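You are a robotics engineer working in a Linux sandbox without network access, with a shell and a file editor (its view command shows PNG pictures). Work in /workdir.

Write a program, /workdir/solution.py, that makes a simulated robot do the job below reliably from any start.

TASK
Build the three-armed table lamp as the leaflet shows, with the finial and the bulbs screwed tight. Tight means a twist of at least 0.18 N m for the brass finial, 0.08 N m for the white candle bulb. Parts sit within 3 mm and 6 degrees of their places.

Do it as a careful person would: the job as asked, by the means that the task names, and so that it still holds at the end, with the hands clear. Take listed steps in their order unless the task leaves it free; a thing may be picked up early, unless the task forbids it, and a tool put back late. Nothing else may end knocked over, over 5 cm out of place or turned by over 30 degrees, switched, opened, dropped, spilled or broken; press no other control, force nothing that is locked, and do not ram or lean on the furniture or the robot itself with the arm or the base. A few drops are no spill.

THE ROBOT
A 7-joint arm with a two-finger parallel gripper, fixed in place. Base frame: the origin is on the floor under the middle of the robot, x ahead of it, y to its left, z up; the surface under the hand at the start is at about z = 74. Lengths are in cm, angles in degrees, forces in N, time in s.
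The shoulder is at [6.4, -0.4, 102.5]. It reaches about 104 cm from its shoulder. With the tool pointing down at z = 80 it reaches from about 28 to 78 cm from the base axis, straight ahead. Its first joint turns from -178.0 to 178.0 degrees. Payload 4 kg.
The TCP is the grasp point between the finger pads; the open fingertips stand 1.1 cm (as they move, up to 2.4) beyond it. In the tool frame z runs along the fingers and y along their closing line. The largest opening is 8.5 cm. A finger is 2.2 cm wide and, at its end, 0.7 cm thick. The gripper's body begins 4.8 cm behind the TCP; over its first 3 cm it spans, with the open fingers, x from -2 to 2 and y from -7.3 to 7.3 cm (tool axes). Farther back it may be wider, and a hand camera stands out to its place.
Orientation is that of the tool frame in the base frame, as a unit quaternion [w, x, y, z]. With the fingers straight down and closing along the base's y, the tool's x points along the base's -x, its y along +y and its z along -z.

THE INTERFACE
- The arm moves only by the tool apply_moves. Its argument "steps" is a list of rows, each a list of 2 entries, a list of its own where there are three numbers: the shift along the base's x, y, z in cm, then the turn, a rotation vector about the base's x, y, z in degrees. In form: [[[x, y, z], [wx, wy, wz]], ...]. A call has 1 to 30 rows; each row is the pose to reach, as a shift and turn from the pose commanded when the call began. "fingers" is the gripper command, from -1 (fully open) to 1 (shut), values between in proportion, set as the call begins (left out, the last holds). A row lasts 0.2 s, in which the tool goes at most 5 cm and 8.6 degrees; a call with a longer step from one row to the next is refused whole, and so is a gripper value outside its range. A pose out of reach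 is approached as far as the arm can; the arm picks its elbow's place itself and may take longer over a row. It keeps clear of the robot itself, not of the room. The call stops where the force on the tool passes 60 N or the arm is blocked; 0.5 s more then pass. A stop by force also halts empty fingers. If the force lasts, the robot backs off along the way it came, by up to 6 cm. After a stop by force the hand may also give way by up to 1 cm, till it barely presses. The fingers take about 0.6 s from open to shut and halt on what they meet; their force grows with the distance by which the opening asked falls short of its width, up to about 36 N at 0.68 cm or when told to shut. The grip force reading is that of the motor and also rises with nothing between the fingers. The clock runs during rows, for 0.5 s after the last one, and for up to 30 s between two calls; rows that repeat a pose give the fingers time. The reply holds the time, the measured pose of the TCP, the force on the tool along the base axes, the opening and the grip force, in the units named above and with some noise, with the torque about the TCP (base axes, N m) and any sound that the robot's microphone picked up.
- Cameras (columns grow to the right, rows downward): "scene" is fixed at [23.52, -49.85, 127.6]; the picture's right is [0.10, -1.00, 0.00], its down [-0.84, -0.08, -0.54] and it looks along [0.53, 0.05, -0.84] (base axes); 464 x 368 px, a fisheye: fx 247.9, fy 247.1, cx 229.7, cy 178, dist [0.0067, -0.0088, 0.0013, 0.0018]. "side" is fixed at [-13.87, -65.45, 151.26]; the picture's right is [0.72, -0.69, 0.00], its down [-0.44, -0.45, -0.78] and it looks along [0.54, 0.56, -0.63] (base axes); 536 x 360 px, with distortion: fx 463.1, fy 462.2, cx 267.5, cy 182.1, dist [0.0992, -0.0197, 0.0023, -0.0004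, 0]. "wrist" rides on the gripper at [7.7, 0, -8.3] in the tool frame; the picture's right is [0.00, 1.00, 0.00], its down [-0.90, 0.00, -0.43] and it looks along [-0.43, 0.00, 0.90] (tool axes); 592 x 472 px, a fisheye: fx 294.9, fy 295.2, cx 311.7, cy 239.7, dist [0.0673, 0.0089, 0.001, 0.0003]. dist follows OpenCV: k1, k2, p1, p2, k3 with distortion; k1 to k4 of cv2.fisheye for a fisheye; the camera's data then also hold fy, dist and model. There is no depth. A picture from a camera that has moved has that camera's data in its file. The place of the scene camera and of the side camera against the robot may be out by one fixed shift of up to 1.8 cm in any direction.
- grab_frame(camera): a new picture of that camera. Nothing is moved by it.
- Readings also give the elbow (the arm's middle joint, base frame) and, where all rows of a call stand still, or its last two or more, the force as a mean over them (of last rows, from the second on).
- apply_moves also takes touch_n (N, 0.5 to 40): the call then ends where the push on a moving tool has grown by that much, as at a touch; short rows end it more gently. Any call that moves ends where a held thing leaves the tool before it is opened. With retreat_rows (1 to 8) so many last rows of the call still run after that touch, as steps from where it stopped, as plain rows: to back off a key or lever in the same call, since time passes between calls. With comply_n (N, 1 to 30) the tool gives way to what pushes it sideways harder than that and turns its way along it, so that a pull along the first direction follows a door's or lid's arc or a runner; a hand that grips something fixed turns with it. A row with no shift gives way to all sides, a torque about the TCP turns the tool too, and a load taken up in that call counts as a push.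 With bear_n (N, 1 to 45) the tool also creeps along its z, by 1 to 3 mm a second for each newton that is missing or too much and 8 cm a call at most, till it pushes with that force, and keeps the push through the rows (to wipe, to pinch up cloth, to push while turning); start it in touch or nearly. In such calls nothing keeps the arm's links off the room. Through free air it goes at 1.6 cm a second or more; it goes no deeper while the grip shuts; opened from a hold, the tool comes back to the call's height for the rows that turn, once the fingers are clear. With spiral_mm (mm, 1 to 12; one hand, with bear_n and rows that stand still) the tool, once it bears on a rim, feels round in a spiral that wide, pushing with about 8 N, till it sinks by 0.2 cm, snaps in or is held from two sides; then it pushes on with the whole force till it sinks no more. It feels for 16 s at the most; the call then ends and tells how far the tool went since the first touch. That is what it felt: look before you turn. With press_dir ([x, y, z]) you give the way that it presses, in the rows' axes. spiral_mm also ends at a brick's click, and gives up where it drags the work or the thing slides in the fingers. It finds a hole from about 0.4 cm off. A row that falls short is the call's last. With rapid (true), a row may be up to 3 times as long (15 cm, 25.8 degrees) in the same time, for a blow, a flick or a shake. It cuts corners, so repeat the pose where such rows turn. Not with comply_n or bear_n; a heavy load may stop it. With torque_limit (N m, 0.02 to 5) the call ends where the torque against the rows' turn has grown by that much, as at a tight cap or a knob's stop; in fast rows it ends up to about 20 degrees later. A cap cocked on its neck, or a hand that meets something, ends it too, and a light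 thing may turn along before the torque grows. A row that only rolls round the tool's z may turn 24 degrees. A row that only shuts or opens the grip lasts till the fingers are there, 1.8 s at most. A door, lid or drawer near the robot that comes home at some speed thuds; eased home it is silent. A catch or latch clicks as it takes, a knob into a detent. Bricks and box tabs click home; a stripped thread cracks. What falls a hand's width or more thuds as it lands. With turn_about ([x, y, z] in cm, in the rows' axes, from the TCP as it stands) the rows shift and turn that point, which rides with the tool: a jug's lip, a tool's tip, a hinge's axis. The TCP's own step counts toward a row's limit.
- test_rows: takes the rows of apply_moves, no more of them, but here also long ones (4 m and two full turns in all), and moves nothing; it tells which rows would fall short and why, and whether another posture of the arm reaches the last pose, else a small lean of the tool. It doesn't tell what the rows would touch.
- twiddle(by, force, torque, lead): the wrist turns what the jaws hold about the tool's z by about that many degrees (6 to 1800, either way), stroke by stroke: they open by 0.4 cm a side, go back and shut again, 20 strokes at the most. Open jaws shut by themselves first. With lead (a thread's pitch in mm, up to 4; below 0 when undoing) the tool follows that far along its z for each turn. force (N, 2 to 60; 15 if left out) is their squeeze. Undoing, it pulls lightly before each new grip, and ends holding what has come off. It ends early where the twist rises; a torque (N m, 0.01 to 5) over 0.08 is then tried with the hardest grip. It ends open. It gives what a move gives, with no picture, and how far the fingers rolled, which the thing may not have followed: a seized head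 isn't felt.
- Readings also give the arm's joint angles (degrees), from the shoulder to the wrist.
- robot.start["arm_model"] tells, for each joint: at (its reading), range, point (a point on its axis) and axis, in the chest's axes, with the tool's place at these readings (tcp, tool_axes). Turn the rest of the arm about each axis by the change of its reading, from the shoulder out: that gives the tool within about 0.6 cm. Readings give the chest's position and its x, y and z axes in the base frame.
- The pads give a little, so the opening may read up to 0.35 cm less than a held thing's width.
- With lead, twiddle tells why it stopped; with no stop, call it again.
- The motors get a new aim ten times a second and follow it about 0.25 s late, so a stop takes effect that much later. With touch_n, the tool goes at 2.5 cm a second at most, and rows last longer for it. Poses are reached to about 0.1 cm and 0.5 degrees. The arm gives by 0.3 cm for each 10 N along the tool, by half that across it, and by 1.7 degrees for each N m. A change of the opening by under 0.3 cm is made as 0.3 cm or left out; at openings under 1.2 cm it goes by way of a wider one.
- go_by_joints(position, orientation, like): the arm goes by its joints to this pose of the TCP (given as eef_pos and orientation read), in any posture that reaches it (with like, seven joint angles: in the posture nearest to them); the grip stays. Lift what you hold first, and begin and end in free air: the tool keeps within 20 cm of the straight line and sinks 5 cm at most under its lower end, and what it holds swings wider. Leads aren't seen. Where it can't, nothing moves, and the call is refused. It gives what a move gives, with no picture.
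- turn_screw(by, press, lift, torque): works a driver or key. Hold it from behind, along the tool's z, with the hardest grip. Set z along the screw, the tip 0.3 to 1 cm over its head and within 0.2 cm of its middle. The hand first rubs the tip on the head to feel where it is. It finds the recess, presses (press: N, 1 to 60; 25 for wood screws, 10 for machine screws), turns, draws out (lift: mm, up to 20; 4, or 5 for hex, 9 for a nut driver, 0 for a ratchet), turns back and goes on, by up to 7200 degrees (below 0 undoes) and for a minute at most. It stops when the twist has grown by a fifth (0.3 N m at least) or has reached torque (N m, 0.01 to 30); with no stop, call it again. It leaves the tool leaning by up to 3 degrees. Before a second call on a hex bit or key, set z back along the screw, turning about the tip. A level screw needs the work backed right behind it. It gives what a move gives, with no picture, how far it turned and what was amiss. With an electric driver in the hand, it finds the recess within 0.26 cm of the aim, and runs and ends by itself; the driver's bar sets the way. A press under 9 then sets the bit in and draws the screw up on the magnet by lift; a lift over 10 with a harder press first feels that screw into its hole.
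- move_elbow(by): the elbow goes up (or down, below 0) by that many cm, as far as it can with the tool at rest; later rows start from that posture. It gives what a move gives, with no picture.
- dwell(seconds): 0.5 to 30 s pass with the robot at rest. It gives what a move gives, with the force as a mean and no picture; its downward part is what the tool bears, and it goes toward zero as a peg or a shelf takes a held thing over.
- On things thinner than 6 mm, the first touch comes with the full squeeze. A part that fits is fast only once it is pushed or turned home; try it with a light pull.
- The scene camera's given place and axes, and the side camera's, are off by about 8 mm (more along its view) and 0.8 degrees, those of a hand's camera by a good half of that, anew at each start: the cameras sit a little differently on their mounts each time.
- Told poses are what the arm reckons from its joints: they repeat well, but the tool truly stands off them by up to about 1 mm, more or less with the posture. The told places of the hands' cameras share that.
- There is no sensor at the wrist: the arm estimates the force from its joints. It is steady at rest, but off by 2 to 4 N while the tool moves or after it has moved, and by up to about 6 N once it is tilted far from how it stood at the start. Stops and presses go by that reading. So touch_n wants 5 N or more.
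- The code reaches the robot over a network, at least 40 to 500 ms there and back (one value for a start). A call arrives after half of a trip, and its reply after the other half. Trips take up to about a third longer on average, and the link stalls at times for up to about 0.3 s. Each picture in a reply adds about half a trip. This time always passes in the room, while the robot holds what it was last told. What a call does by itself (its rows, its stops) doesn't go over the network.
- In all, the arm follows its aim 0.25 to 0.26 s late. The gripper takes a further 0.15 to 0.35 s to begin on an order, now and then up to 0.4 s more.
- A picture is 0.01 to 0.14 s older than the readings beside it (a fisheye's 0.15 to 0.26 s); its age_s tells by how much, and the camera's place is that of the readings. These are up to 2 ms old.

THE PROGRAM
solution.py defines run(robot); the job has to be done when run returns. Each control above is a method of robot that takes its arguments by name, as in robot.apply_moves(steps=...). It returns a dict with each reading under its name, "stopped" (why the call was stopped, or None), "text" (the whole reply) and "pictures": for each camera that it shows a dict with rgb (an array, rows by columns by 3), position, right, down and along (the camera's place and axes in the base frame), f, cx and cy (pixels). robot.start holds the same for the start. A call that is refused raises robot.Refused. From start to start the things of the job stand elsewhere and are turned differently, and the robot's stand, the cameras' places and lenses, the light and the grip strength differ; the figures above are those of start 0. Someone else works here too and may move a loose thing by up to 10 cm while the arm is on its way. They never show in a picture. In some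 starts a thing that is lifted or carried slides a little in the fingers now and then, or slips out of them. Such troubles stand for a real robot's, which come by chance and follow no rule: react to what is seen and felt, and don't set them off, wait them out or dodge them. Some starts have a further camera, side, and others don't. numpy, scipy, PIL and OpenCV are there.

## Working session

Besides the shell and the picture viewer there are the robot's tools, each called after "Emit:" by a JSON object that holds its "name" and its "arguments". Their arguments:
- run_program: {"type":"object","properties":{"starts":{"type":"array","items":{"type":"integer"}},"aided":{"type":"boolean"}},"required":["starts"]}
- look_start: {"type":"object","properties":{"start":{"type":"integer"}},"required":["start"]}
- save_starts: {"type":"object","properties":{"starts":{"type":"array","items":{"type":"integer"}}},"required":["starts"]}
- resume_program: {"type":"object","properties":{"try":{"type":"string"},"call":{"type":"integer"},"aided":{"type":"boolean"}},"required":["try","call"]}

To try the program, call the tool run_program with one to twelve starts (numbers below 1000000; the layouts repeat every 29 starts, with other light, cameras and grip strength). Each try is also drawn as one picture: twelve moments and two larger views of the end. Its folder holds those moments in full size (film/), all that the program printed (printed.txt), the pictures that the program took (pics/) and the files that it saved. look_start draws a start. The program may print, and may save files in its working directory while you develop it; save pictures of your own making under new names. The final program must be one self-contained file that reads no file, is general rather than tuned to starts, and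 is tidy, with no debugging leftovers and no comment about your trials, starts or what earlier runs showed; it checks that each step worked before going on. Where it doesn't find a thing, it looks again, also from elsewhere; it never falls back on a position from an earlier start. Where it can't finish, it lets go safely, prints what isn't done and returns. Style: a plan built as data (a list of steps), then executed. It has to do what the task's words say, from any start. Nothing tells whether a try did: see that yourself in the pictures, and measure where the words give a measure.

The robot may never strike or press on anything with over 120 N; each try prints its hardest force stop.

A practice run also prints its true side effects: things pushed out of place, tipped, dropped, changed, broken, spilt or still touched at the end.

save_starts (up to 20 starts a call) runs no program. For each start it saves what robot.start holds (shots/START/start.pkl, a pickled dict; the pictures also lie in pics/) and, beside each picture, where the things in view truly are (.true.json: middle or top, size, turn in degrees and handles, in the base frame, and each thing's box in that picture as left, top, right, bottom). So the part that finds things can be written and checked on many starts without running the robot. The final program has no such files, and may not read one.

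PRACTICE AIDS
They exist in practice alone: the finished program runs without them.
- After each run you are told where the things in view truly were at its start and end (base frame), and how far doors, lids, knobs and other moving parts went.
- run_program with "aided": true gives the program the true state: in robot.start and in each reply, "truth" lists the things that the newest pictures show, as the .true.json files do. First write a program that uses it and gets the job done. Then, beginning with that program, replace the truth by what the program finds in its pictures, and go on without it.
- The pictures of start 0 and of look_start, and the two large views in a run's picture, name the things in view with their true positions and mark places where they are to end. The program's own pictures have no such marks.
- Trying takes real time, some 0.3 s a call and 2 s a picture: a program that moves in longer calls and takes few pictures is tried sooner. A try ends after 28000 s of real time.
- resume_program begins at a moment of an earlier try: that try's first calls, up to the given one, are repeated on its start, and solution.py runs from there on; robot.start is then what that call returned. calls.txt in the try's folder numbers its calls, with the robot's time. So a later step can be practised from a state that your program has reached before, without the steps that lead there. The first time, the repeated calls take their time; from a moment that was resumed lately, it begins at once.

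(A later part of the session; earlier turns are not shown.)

View /workdir/runs/012_start6/film.png

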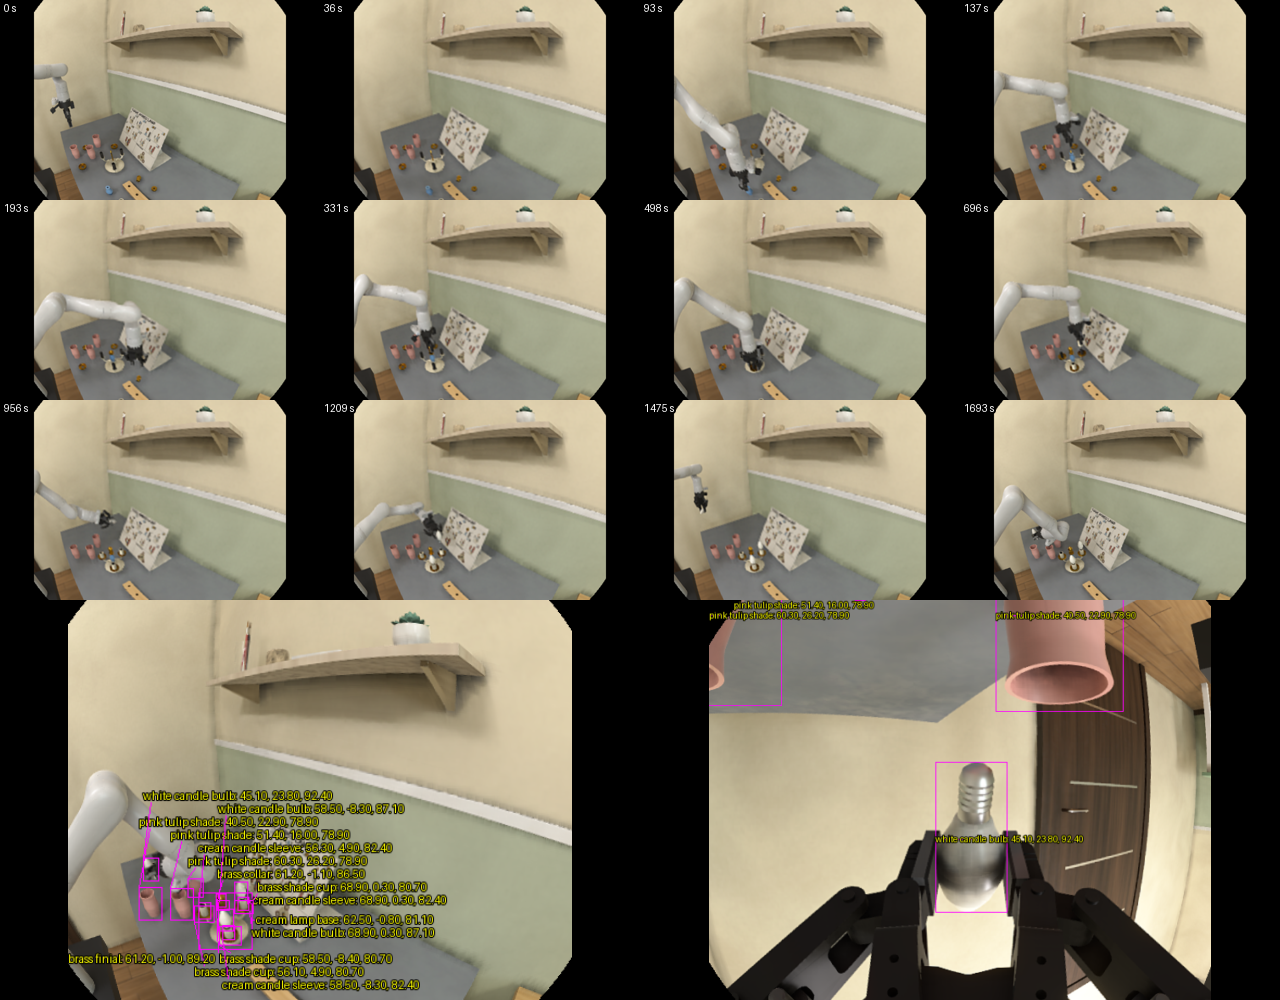

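```bash
cd /workdir && wc -l src/* && cat src/10_geometry.py src/20_shapes.py
```

```text
  231 src/10_geometry.py
   98 src/20_shapes.py
  186 src/30_camera.py
  138 src/35_find.py
  132 src/40_arm.py
  169 src/50_planner.py
  385 src/60_builder.py
   55 src/90_dev.py
 1394 total
import collections
import copy
import functools
import itertools

import cv2
import numpy as np
from scipy.spatial import ConvexHull, KDTree
from scipy.spatial.transform import Rotation

EX, EY, EZ = np.eye(3)


# ---------------------------------------------------------------- geometry

def unit(v):
    v = np.asarray(v, float)
    return v / np.maximum(np.linalg.norm(v, axis=-1, keepdims=True), 1e-12)


def turn(axis, degrees):
    return Rotation.from_rotvec(unit(axis) * np.radians(degrees)).as_matrix()


def rotvec(matrix):
    return np.degrees(Rotation.from_matrix(matrix).as_rotvec())


def angle_between(a, b):
    return float(np.degrees(np.arccos(np.clip(unit(a) @ unit(b), -1, 1))))


def bearing(v):
    return float(np.degrees(np.arctan2(v[1], v[0])))


def wrap(degrees):
    return (degrees + 180) % 360 - 180


def within(points, low, high):
    return points[((points > low) & (points < high)).all(1)]


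class Pose:
    """A place and a rotation; `a @ b` chains two of them."""

    def __init__(self, p=(0, 0, 0), R=np.eye(3)):
        self.p, self.R = np.array(p, float), np.array(R, float)

    def __matmul__(self, other):
        return Pose(self.p + self.R @ other.p, self.R @ other.R)

    @property
    def axis(self):
        return self.R[:, 2]

    def inverse(self):
        return Pose(-self.p @ self.R, self.R.T)

    def out(self, points):
        return np.asarray(points, float) @ self.R.T + self.p

    def into(self, points):
        return (np.asarray(points, float) - self.p) @ self.R

    def shifted(self, by):
        return Pose(self.p + by, self.R)

    def nudged(self, twist, about=None):
        """Shifted by twist[:3] and turned by twist[3:] (radians) about a point, or else its own origin."""
        about, R = self.p if about is None else about, Rotation.from_rotvec(twist[3:]).as_matrix()
        return Pose(about + twist[:3] + R @ (self.p - about), R @ self.R)


class Lathe:
    """A solid of revolution about z. The outline is a closed, counter-clockwise list of (r, z)."""

    def __init__(self, outline, paint=None, at=(0, 0, 0)):
        self.a = np.array(outline, float)
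        self.b = np.roll(self.a, -1, 0)
        self.normal = unit((self.b - self.a) @ [[0, -1], [1, 0]])
        self.paint, self.at = paint, np.array(at, float)

    def _spin(self, rz, angles):
        r, z = np.broadcast_to(rz, (len(angles), 2)).T
        return np.stack([r * np.cos(angles), r * np.sin(angles), z], 1)

    def edges(self, eye, step):
        """Points on the outline and the sharp rims as seen from `eye`, with tangents and normals."""
        eye = eye - self.at
        rho, phi = max(np.hypot(eye[0], eye[1]), 1e-6), np.arctan2(eye[1], eye[0])
        rows = [np.zeros((0, 9))]
        for a, b, n, m in zip(self.a, self.b, self.normal, np.roll(self.normal, 1, 0)):
            grazing = n[0] * a[0] - n[1] * (eye[2] - a[1])
            if max(a[0], b[0]) > 0 and abs(grazing) < n[0] * rho:
                count = int(np.ceil(np.linalg.norm(b - a) / step))
                rz = np.tile(a + np.outer((np.arange(count) + .5) / count, b - a), (2, 1))
                angles = phi + np.repeat([-1, 1], count) * np.arccos(grazing / (n[0] * rho))
                rows.append(np.hstack([self._spin(v, angles) for v in (rz, unit(b - a), n)]))
            if a[0] > 0 and m[0] * n[1] - m[1] * n[0] > 0:
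                angles = np.linspace(0, 2 * np.pi, max(6, int(2 * np.pi * a[0] / step)), endpoint=False)
                facing = [f[0] * (rho * np.cos(angles) - a[0]) + f[1] * (eye[2] - a[1]) > 0 for f in (m, n)]
                angles = phi + angles[facing[0] | facing[1] if m @ n < .5 else facing[0] ^ facing[1]]
                rows.append(np.hstack([self._spin(a, angles), self._spin((1, 0), angles + np.pi / 2),
                                       self._spin(unit(m + n), angles)]))
        rows = np.vstack(rows)
        return rows[:, :3] + self.at, rows[:, 3:6], rows[:, 6:]

    def skin(self, step):
        points = []
        for a, b in zip(self.a, self.b):
            for rz in np.linspace(a, b, int(np.ceil(np.linalg.norm(b - a) / step)), endpoint=False):
                if max(a[0], b[0]) > 0:
                    count = int(np.ceil(2 * np.pi * rz[0] / step + 1e-6))
                    points.append(self._spin(rz, np.arange(count) * 2 * np.pi / count))
        return np.vstack(points) + self.at

    def hides(self, eye, points):
        """Whether the straight line from `eye` to each point passes through the surface."""
        o, d = eye - self.at, (points - eye)[:, None, :]
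        (r0, z0), (r1, z1) = self.a.T, self.b.T
        flat = abs(z1 - z0) < 1e-6
        slope = (r1 - r0) / np.where(flat, 1, z1 - z0)
        u, v = r0 + slope * (o[2] - z0), slope * d[..., 2]
        qa = d[..., 0] ** 2 + d[..., 1] ** 2 - v * v
        qb = d[..., 0] * o[0] + d[..., 1] * o[1] - u * v
        with np.errstate(invalid='ignore', divide='ignore'):
            t = (z0 - o[2]) / d[..., 2]
            r = np.hypot(o[0] + t * d[..., 0], o[1] + t * d[..., 1])
            hit = flat & (t > 0) & (t < 1) & ((r - r0) * (r - r1) < 0)
            root = np.sqrt(qb * qb - qa * (o[0] ** 2 + o[1] ** 2 - u * u))
            for t in ((-qb - root) / qa, (-qb + root) / qa):
                z = o[2] + t * d[..., 2]
                hit |= ~flat & (t > 0) & (t < 1) & ((z - z0) * (z - z1) < 0)
        return hit.any(1)

    def distance(self, points):
        """Distance to the surface, negative inside."""
        q = points - self.at
        rz = np.stack([np.hypot(q[:, 0], q[:, 1]), q[:, 2]], 1)[:, None, :] - self.a
        side = self.b - self.a
        along = np.clip((rz * side).sum(2) / (side * side).sum(1), 0, 1)
        gap = np.linalg.norm(rz - along[..., None] * side, axis=2)[:, self.a[:, 0] + self.b[:, 0] > 0].min(1)
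        level = (rz[..., 1] > 0) != (rz[..., 1] > side[:, 1])
        outward = (side[:, 0] * rz[..., 1] - side[:, 1] * rz[..., 0]) * side[:, 1] > 0
        return np.where((level & outward).sum(1) % 2, -gap, gap)


class Box:
    """A block with the same methods as Lathe."""

    def __init__(self, centre, size, paint=None, R=np.eye(3)):
        self.pose, self.half, self.paint = Pose(centre, R), np.array(size) / 2, paint

    def edges(self, eye, step):
        eye, rows = self.pose.into(eye), [np.zeros((0, 9))]
        for i, s, t in itertools.product(range(3), (-1, 1), (-1, 1)):
            along, m, n = np.roll(np.eye(3), -i, 0) * [[1], [s], [t]]
            corner = (m + n) * self.half
            if max(m @ (eye - corner), n @ (eye - corner)) > 0:
                count = int(np.ceil(2 * self.half[i] / step))
                line = corner + np.outer((2 * np.arange(count) + 1) / count - 1, along * self.half)
                rows.append(np.hstack([line, np.tile([*along, *unit(m + n)], (count, 1))]))
        rows = np.vstack(rows)
        return self.pose.out(rows[:, :3]), rows[:, 3:6] @ self.pose.R.T, rows[:, 6:] @ self.pose.R.T

    def skin(self, step):
        ticks = [np.linspace(-1, 1, int(np.ceil(2 * h / step)) + 1) for h in self.half]
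        grid = np.array(list(itertools.product(*ticks)))
        return self.pose.out(grid[abs(grid).max(1) == 1] * self.half)

    def hides(self, eye, points):
        o = self.pose.into(eye)
        d = self.pose.into(points) - o + 1e-12
        t0, t1 = (-self.half - o) / d, (self.half - o) / d
        return np.maximum(np.minimum(t0, t1).max(1), 0) < np.minimum(np.maximum(t0, t1).min(1), 1)

    def distance(self, points):
        q = abs(self.pose.into(points)) - self.half


class Shape:
    """A rigid set of solids. Only the painted ones are looked for in pictures."""

    def __init__(self, *solids, step=.6):
        self.solids = solids
        skins = [solid.skin(step) for solid in solids]
        self.bounds = [(skin.min(0) - .1, skin.max(0) + .1) for skin in skins]
        self.skin = np.vstack(skins)
        self.low, self.high = self.skin.min(0), self.skin.max(0)
        self.middle = (self.low + self.high) / 2
        self.radius = np.linalg.norm(self.skin - self.middle, axis=1).max()


class Body:
    """A shape at a pose in the base frame."""

    def __init__(self, kind, pose, shape=None):
        self.kind, self.pose, self.shape = kind, pose, shape or SHAPES[kind]

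    @property
    def middle(self):
        return self.pose.out(self.shape.middle)

    @property
    def skin(self):
        return self.pose.out(self.shape.skin)

    def edges(self, eye, step):
        found = [s.edges(self.pose.into(eye), step) for s in self.shape.solids if s.paint]
        points, tangents, normals = (np.vstack(column) for column in zip(*found))
        return self.pose.out(points), tangents @ self.pose.R.T, normals @ self.pose.R.T

    def hides(self, eye, points):
        hidden = np.zeros(len(points), bool)
        near = np.linalg.norm(np.cross(unit(points - eye), self.middle - eye), axis=1) < self.shape.radius
        if near.any():
            eye, points = self.pose.into(eye), self.pose.into(points[near])
            hidden[near] = np.any([s.hides(eye, points) for s in self.shape.solids], 0)
        return hidden

    def gap(self, points, limit):
        """The least distance from the points to the body, or `limit` if that is less."""
        points = within(self.pose.into(points), self.shape.low - limit, self.shape.high + limit)
        for solid, (low, high) in zip(self.shape.solids, self.shape.bounds):
            margin = max(limit, 0)
            limit = solid.distance(within(points, low - margin, high + margin)).min(initial=limit)
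        return limit


# ---------------------------------------------------------------- the things (cm, each from its foot)

TABLE = 74.0
SOCKETS = [turn(EZ, a) @ EX * 7.8 for a in (0, 120, 240)]
RACK_HOLES = [EY * 7.23 * k for k in (-1, 0, 1)]
LEAFLET_LEAN = turn(EY, 30)
WORK_AREA = np.array([[20., -76.], [104., 80.]])


def table_grid(low, high, step):
    """The middles of square cells that cover a rectangle of the table's plane, indexed [x, y]."""
    x, y = np.meshgrid(*[np.arange(a + step / 2, b, step) for a, b in zip(low, high)], indexing='ij')
    return np.stack([x, y, np.full_like(x, TABLE)], 2)


def bar(a, b, width, thickness, across=EX):
    """A box from point a to point b that is `width` wide in the direction `across`."""
    a, b = np.array(a, float), np.array(b, float)
    frame = np.stack([across, np.cross(unit(b - a), across), unit(b - a)], 1)
    return Box((a + b) / 2, (width, thickness, np.linalg.norm(b - a) + .8 * thickness), R=frame)


def tube(inner, outer, bottom, top, paint=None, at=(0, 0, 0)):
    return Lathe([(inner, bottom), (outer, bottom), (outer, top), (inner, top)], paint, at)


def lamp_shape():
    solids = [Lathe([(0, .75), (6.58, .75), (6.58, .98), (1.2, 2), (0, 2)], 'white'),
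              Lathe([(0, 2), (1.2, 2), (2.05, 3.9), (1.6, 5.55), (0, 5.55)]),
              Lathe([(0, 5.55), (.35, 5.55), (.35, 14.05), (.12, 14.38), (0, 14.38)], 'brass')]
    for at in SOCKETS:
        solids += [tube(0, .93, 6.5, 10.7, 'black', at),
                   Lathe([(0, 5.3), (.5, 5.3), (1.4, 6), (1.05, 6.48), (0, 6.48)], None, at),
                   bar(at * .25 + EZ * 4.5, at * .95 + EZ * 4.5, .8, 1.3, np.cross(EZ, unit(at)))]
    return Shape(*solids)


SHAPES = {
    'base': lamp_shape(),
    'baluster': Shape(Lathe([(.42, 0), (1.27, 0), (1.08, .9), (1.92, 2.45), (1.9, 3.05), (.99, 5.5),
                             (1.19, 6.4), (.42, 6.4)], 'blue')),
    'collar': Shape(tube(.41, 1.57, 0, 1.2, 'brass'), step=.4),
    'finial': Shape(Lathe([(0, 0), (1.16, 0), (1.16, 1.4), (1.37, 2.8), (.75, 3.7), (.08, 4.28), (0, 4.28)],
                          'brass'), step=.4),
    'cup': Shape(Lathe([(1.01, 0), (1.5, 0), (2.82, .55), (2.87, 1.44), (2.53, 1.44), (2.48, .65), (1.01, .55)],
                       'brass')),
    'sleeve': Shape(tube(1.01, 1.34, 0, 3.88, 'white'), step=.4),
    'bulb': Shape(Lathe([(0, 1.9), (.62, 1.9), (1.65, 4.1), (1.71, 5.05), (1.37, 6.65), (.73, 8), (.15, 8.72),
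                         (0, 8.72)], 'white'),
                  Lathe([(0, 0), (.38, 0), (.6, .35), (.6, 1.9), (0, 1.9)], 'white')),
    'shade': Shape(Lathe([(2.15, 0), (2.41, 0), (2.42, 1.2), (2.93, 4.5), (2.63, 8.15), (2.9, 9.8), (2.61, 9.8),
                          (2.36, 8.15), (2.66, 4.5), (2.15, 1.2)], 'pink'), step=.8),
    'rack': Shape(Box(EZ * 1.03, (5, 21.05, 2.06), 'wood'),
                  *[tube(0, .71, 2.06, 2.07, 'black', at) for at in RACK_HOLES], step=1),
    'leaflet': Shape(Box(LEAFLET_LEAN @ (.1, 0, 15), (.2, 42, 30), 'white', LEAFLET_LEAN),
                     Box((9.5, 0, .2), (18, 42, .4)), step=2),
}

COUNTS = {'leaflet': 1, 'base': 1, 'rack': 1, 'baluster': 1, 'collar': 1, 'finial': 1,
          'cup': 3, 'sleeve': 3, 'bulb': 3, 'shade': 3}
FURNISHINGS = ('leaflet', 'base', 'rack')
# The angles from upright at which a thing can rest on the table.
RESTING_TILTS = {'baluster': (0, 92, 180), 'finial': (0, 84), 'cup': (0, 180), 'sleeve': (0, 90), 'bulb': (97,),
                 'shade': (0, 90, 180), 'collar': (0, 90), 'leaflet': (0,), 'base': (0,), 'rack': (0,)}


def resting_pose(kind, spot, tilt=0, heading=0):
    """The pose in which a thing rests on `spot` with its top tilted toward `heading`."""
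    shape, R = SHAPES[kind], turn(EZ, heading) @ turn(EY, tilt)
    sunk = (shape.skin @ R[2]).min() if tilt else 0
    return Pose(spot - R[:, 2] * (1, 1, 0) * shape.middle[2] - EZ * sunk, R)


def fingertip(width):
    """How far the fingertips stand beyond the TCP at this opening."""
    return np.sqrt(5.75 ** 2 - (width / 2 - .57) ** 2) - 3.3


@functools.lru_cache(maxsize=None)
def finger_shape(width):
    gap, tip = width / 2, fingertip(width)
    swing = np.arctan2(tip + 3.3, gap - .57) - np.radians(57.3)
    solids = []
    for side in (-1, 1):
        inner, outer = (0, side * (gap + .75), tip - 4.45), (0, side * (gap + 2.55), tip - 5.1)
        crank = (0, side * (3.06 + 3.18 * np.cos(swing)), 3.18 * np.sin(swing) - 8.35)
        solids += [Box((0, side * (gap + .37), tip - 1.875), (2.2, .74, 3.75)),
                   bar((0, side * (gap + .55), tip - 1.4), (0, side * (gap + 1.1), tip - 3.8), 1.6, .9),
                   bar(inner, outer, 2.8, 1.3), bar(outer, crank, 2.8, 1.2),
                   bar((0, side * 1.32, -7.75), inner, 3.9, 1.2)]
    return Shape(*solids, Box((0, 0, -8.3), (6.4, 5, 4.1)))


WRIST_SHAPE = Shape(Lathe([(0, -37), (6, -37), (6, -26), (4.4, -22), (4.4, -9.6), (2.6, -7.2), (0, -7.2)]),
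                    Box((6.2, 0, -14.3), (6, 10, 5.6)), Box((-4.9, 0, -11), (3, 5.4, 5.8)),
                    Box((8.3, 0, -9.6), (3.3, 3.3, 3.3), R=turn(EY, -25.5)), step=1.1)
```

```bash
cd /workdir && cat src/30_camera.py src/35_find.py
```

```text
# ---------------------------------------------------------------- the wrist camera

def told_pose(picture):
    u, _, vt = np.linalg.svd(np.array([picture['right'], picture['down'], picture['along']]).T)
    return Pose(picture['position'], u @ vt)


class Camera:
    """The lens, and the camera's pose in the tool frame: as told, and as calibrated (`mount`)."""

    def __init__(self, picture, tool):
        self.told = self.mount = tool.inverse() @ told_pose(picture)
        self.focal = np.array([picture['f'], picture.get('fy', picture['f'])])
        self.centre = np.array([picture['cx'], picture['cy']])
        self.dist = np.r_[picture.get('dist', []), np.zeros(5)]
        self.fisheye = picture.get('model') == 'fisheye'
        self.size = np.shape(picture['rgb'])[:2]

    def project(self, points):
        """Pixels of points in the camera's frame. What lies behind it lands far outside the picture."""
        xy, k = points[..., :2], self.dist
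        off_axis = np.minimum(np.arctan2(np.linalg.norm(xy, axis=-1), points[..., 2]), 1.45)[..., None]
        if self.fisheye:
            xy = unit(xy) * off_axis * np.polyval([*k[3::-1], 1], off_axis ** 2)
        else:
            r = np.tan(np.minimum(off_axis, 1))
            xy, skew = unit(xy) * r, k[[3, 2]]
            xy = xy * (np.polyval([k[4], k[1], k[0], 1], r * r) + 2 * (xy @ skew)[..., None]) + skew * r * r
        return xy * self.focal + self.centre

    def window(self, width):
        """The pixels that neither the hand nor the rim of the lens covers."""
        covered = np.ones(self.size, np.uint8)
        rim = self.project(np.array([1.8, 0, 1]))[0] - self.centre[0]
        cv2.circle(covered, tuple(int(c) for c in self.centre), int(rim), 0, -1)
        for solid in finger_shape(round(width, 1)).solids:
            pixels = np.rint(self.project(self.mount.into(solid.skin(1.5)))).astype(np.int32)
            cv2.fillConvexPoly(covered, cv2.convexHull(pixels), 1)
        return 1 - cv2.dilate(covered, np.ones((7, 7), np.uint8)).astype(np.float32)


def ramp(values, zero, one):
    return np.clip((values - zero) / (one - zero), 0, 1)


def sample(image, pixels, interpolation=cv2.INTER_LINEAR):
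    """The image's values at a 2-d array of pixels; zero outside it."""
    return cv2.remap(image, pixels.astype(np.float32), None, interpolation)


Trace = collections.namedtuple('Trace', 'points pull offset strength')


class View:
    """One picture of the wrist camera."""

    def __init__(self, camera, picture, width):
        self.camera, self.width = camera, width
        self.tool = told_pose(picture) @ camera.told.inverse()
        self.window = camera.window(width)
        smooth = cv2.GaussianBlur(np.asarray(picture['rgb'], np.float32), (0, 0), .7)
        self.colour = smooth / self._table_colour(smooth)
        self.slopes = [cv2.Scharr(self.colour, -1, *order) / 32 for order in ((1, 0), (0, 1))]

    def _table_colour(self, rgb):
        """The colour of the grey table, which evens out exposure and colour cast."""
        spots = table_grid(*WORK_AREA, 2).reshape(-1, 3)
        colours = sample(rgb * self.window[..., None], self.project(spots)[None])[0]
        low, high = colours.min(1), colours.max(1)
        grey = colours[(low > .72 * high) & (low > 55) & (high < 205)]
        return np.percentile(grey, 45, axis=0).astype(np.float32) if len(grey) > 30 else np.float32(125)

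    def paints(self):
        """For each paint, how surely each pixel shows it."""
        tone = np.log(self.colour + .05)
        red, yellow, light = tone[..., 0] - tone[..., 1], tone[..., 1] - tone[..., 2], self.colour[..., 1]
        paints = {'brass': ramp(yellow, .45, .8), 'pink': ramp(red - yellow, .06, .14),
                  'blue': ramp(-red - yellow, .1, .25), 'black': ramp(light, .6, .4),
                  'wood': ramp(yellow, .1, .2) * ramp(yellow, .7, .5)}
        paints['white'] = ramp(light + 2.5 * yellow, 1.1, 1.45) * ramp(yellow, .3, .2) * (1 - paints['pink'])
        paints['grey'] = ramp(sum(paints.values()), 1, 0)
        return paints

    @property
    def pose(self):
        return self.tool @ self.camera.mount

    def project(self, points):
        return self.camera.project(self.pose.into(points))

    def sees(self, points, bodies):
        """Which of the points are in the picture and behind none of the bodies."""
        seen = sample(self.window, self.project(points)[None])[0] > .99
        eye = self.pose.p
        for body in bodies:
            seen[seen] = ~body.hides(eye, points[seen])
        return seen

    def trace(self, body, others, reach):
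        """Looks for the body's edges within `reach` pixels of where they should be.

        For each edge point: how a shift in space moves it across its edge (pull, in pixels per cm),
        how far across the picture's edge lies (offset, in pixels), and how clear that is (0 to 1).
        """
        eye = self.pose.p
        points, tangents, normals = body.edges(eye, .012 * np.linalg.norm(body.middle - eye))
        seen = self.sees(points + .03 * normals + .1 * unit(eye - points), {body, *others})
        if seen.sum() < 12:
            return None
        points, tangents = points[seen], tangents[seen]
        pixels = self.project(points)
        jacobian = np.stack([self.project(points + .01 * d) - pixels for d in np.eye(3)], 2) / .01
        along = unit(np.einsum('nij,nj->ni', jacobian, tangents))
        across = along[:, ::-1] * (1, -1)
        offsets = np.arange(-3 * reach - 6, 3 * reach + 7) / 2
        spots = pixels[:, None] + offsets[:, None] * across[:, None]
        slopes = np.stack([sample(slope, spots, cv2.INTER_CUBIC) for slope in self.slopes], 3)
        steep, askew = (np.linalg.norm(np.einsum('nocd,nd->noc', slopes, d), axis=2) for d in (across, along))
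        clear = np.maximum(steep - askew, 0)
        clear /= steep + .05

        rows = np.arange(len(points))
        shifts = np.array([s for s in itertools.product(range(-reach, reach + 1), repeat=2) if np.hypot(*s) <= reach])
        moved = shifts @ across.T
        merit = clear * steep ** .35
        expected = moved[merit[rows, np.rint(2 * (moved - offsets[0])).astype(int)].sum(1).argmax()]

        peak = (steep[:, 1:-1] > steep[:, 2:]) & (steep[:, 1:-1] >= steep[:, :-2])
        near = np.maximum(1 - ((offsets[1:-1] - expected[:, None]) / (2.6 + reach / 2)) ** 2, 0)
        merit = peak * near * merit[:, 1:-1]
        best = merit.argmax(1) + 1
        before, at, after = (steep[rows, best + k] for k in (-1, 0, 1))
        offset = offsets[best] + np.clip(.25 * (after - before) / (2 * at - before - after + 1e-9), -.25, .25)
        return Trace(points, np.einsum('nij,ni->nj', jacobian, across), offset, clear[rows, best] * (merit.max(1) > 0))


def lever(trace, origin):
    """How a small shift and turn about `origin` moves each traced edge, in pixels."""
    return np.hstack([trace.pull, np.cross(trace.points - origin, trace.pull)])


def fit(bodies, views, others, spread, reaches=(4, 1, 0, 0), calibrate=False):
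    """Moves the bodies so that their edges meet those in the views.

    `spread` tells how far each may be off: three shifts (cm) and three turns (radians) in base axes.
    With `calibrate`, the camera's mount is corrected too, and the arm's small error in each view.
    """
    spreads = [spread] * len(bodies)
    if calibrate:
        views = [copy.copy(view) for view in views]
        spreads += [(.05,) * 3 + (.0008,) * 3] * len(views) + [(.8,) * 3 + (.01,) * 3]
    stiffness = 1 / np.concatenate(spreads) ** 2
    total = np.zeros(len(stiffness))
    for reach in reaches:
        blocks, offset, strength = [], [], []
        for (i, body), (j, view) in itertools.product(enumerate(bodies), enumerate(views)):
            trace = view.trace(body, others, reach)
            if trace is None:
                continue
            block = np.zeros((len(trace.points), len(spreads), 6))
            block[:, i] = lever(trace, body.middle)
            if calibrate:
                block[:, len(bodies) + j] = -lever(trace, view.tool.p)
                block[:, -1] = -lever(trace, view.pose.p) @ np.kron(np.eye(2), view.tool.R)
            blocks.append(block.reshape(len(block), -1))
            offset.append(trace.offset)
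            strength.append(trace.strength)
        if not blocks:
            return
        jacobian, offset, strength = np.vstack(blocks), np.concatenate(offset), np.concatenate(strength)
        step = np.zeros(len(total))
        for tolerance in np.geomspace(1 + reach, .6, 5):
            weight = 4 * strength ** 2 / (1 + ((offset - jacobian @ step) / tolerance) ** 2) ** 2
            step = np.linalg.solve(jacobian.T @ (jacobian * weight[:, None]) + np.diag(stiffness),
                                   jacobian.T @ (offset * weight) - stiffness * total)
        total += step
        twists = step.reshape(-1, 6)
        for body, twist in zip(bodies, twists):
            body.pose = body.pose.nudged(twist, body.middle)
        if calibrate:
            for view, twist in zip(views, twists[len(bodies):]):
                view.tool = view.tool.nudged(twist)
            views[0].camera.mount = views[0].camera.mount.nudged(twists[-1])


# ---------------------------------------------------------------- finding things

CELL = .5
PRESENT = .47
ON_TABLE = (1, 1, .003, .0002, .0002, .3)
LOOSE = (1, 1, .5, .2, .2, .3)


@functools.lru_cache(maxsize=None)
def probes(kind, tilt):
    """Lists of (point, paint) for a thing that rests at the origin: on it, beside it, and not beside it."""
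    body = Body(kind, resting_pose(kind, TABLE * EZ, tilt))
    eye, radius, on = body.middle + (1, 2, 500), body.shape.radius, []
    for solid in (s for s in body.shape.solids if s.paint):
        points = body.pose.out(solid.skin(radius / 12))
        on += [(point, solid.paint) for point in points[~body.hides(eye, points + .02 * EZ)]]
    points, _, normals = body.edges(eye, radius / 8)
    points += unit(normals * (1, 1, 0)) * (.8 + radius / 20)
    hull = ConvexHull(np.array([point[:2] for point, _ in on])).equations
    beside = [point for point in points if (hull @ (*point[:2], 1)).max() > .4]
    groups = on, [(point, 'grey') for point in beside], [(point, on[0][1]) for point in beside]
    groups = [[(point - TABLE * EZ, paint) for point, paint in group if point[2] < TABLE + 11] for group in groups]
    return [group[::len(group) // 40 + 1] for group in groups]


class Search:
    """What the colours in some views say about an area of the table."""
    BORDER = 60

    def __init__(self, views):
        self.views, self.grid, self.layers = views, table_grid(*WORK_AREA, CELL), {}

    def _layer(self, level):
        """The paints in the cells at one height, as a mean over the views in which the near ones count most."""
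        if level not in self.layers:
            points, sums, total = self.grid + EZ * level * CELL, collections.defaultdict(float), 1e-9
            for view in self.views:
                pixels = view.project(points)
                weight = sample(view.window, pixels) / ((points - view.pose.p) ** 2).sum(2) ** 2
                total = total + weight
                for paint, image in view.paints.items():
                    sums[paint] += sample(image, pixels) * weight
            self.layers[level] = {paint: np.pad(np.float32(value / total), self.BORDER, 'edge')
                                  for paint, value in sums.items()}
        return self.layers[level]

    def _share(self, group, heading):
        """For each cell, the share of the probes that meet their paint."""
        total, R = np.zeros(self.grid.shape[:2], np.float32), turn(EZ, heading)
        for point, paint in group:
            i, j, level = np.rint(R @ point / CELL).astype(int) + (self.BORDER, self.BORDER, 0)
            total += self._layer(level)[paint][i:i + total.shape[0], j:j + total.shape[1]]
        return total / len(group)

    def guesses(self, kind, known):
        """Bodies of this kind at the likeliest resting poses outside the known bodies."""
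        radius, free = SHAPES[kind].radius, np.ones(self.grid.shape[:2], np.uint8)
        for body in known:
            cells = np.rint((body.skin - self.grid[0, 0])[body.skin[:, 2] < TABLE + 3, 1::-1] / CELL)
            if len(cells):
                cv2.fillConvexPoly(free, cv2.convexHull(cells.astype(np.int32)), 0)
        for tilt in RESTING_TILTS[kind]:
            headings = np.arange(0, 360, min(70 / radius, 12)) if tilt % 180 or kind in FURNISHINGS else np.zeros(1)
            on, grey, spilt = np.array([[self._share(group, h) for h in headings] for group in probes(kind, tilt)])
            votes = on * (1 + grey - spilt) / 2 * ramp(spilt, 1, .7)
            best = votes.max(0) * free
            for _ in range(COUNTS[kind] + (1 if kind in FURNISHINGS else 3)):
                i, j = np.unravel_index(best.argmax(), best.shape)
                if best[i, j] < .12:
                    break
                best[np.linalg.norm(self.grid - self.grid[i, j], axis=2) < max(2.5, .6 * radius)] = 0
                twins = range(0, 120, 12) if kind == 'base' else (0, 180) if tilt % 180 else (0,)
                for heading in headings[votes[:, i, j].argmax()] + twins:
                    yield Body(kind, resting_pose(kind, self.grid[i, j], tilt, heading))


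def agreement(body, views, others):
    """The share of the body's edge points that the views bear out, and the number of those in sight."""
    traces = [trace for trace in (view.trace(body, others, 0) for view in views) if trace is not None]
    if not traces:
        return 0, 0
    met = np.concatenate([ramp(t.strength, .15, .5) * ramp(abs(t.offset), 1.6, .6) for t in traces])
    return met.mean(), len(met)


def evidence(body, views, others):
    share, count = agreement(body, views, others)
    return (share - PRESENT) * count


def settle(body, views, others, reach):
    """Fits a resting body, tilted or raised only where that is clearly better. Tells whether it is there."""
    fit([body], views, others, ON_TABLE, (reach, 1, 0))
    if body.kind not in FURNISHINGS:
        askew = copy.copy(body)
        fit([askew], views, others, LOOSE, (4, 2, 1, 0))
        if agreement(askew, views, others)[0] > agreement(body, views, others)[0] + .12:
            body.pose = askew.pose
    return agreement(body, views, others)[0] > PRESENT


def overlap(a, b):
    return b.gap(a.skin, 0) < -.12 or np.linalg.norm(a.middle - b.middle) < 1


def find(wanted, views, known):
    """Finds up to wanted[kind] things of each kind, besides the known ones."""
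    search, found, wanted = Search(views), [], wanted.copy()
    for kinds in (FURNISHINGS, COUNTS, COUNTS):
        others = [*known, *found]
        guesses = [body for kind in kinds if wanted[kind] for body in search.guesses(kind, others)]
        for body in guesses:
            fit([body], views, others, ON_TABLE, (6, 4, 2, 0))
        for body in sorted(guesses, key=lambda guess: -evidence(guess, views, others)):
            if (wanted[body.kind] and not any(overlap(body, other) for other in others)
                    and settle(body, views, others, 2)):
                wanted[body.kind] -= 1
                found.append(body)
                others.append(body)
    return found


def find_lamp(shape, views):
    """Finds the lamp, built as far as `shape`, and the camera's true mount together. Returns the lamp, or None."""
    camera = views[0].camera
    outcomes = [(0, camera.mount, None)]
    for base in list(Search(views).guesses('base', [])):
        lamp, camera.mount = Body('base', base.pose, shape), outcomes[0][1]
        fit([lamp], views, [], ON_TABLE, (14, 6, 2, 0), calibrate=True)
        for third in (0, 120, 240):
            turned = Body('base', lamp.pose @ Pose(R=turn(EZ, third)), shape)
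            outcomes.append((evidence(turned, views, []), camera.mount, turned))
    _, camera.mount, lamp = max(outcomes, key=lambda outcome: outcome[0])
    for view in views:
        view.window = camera.window(view.width)
    return lamp
```

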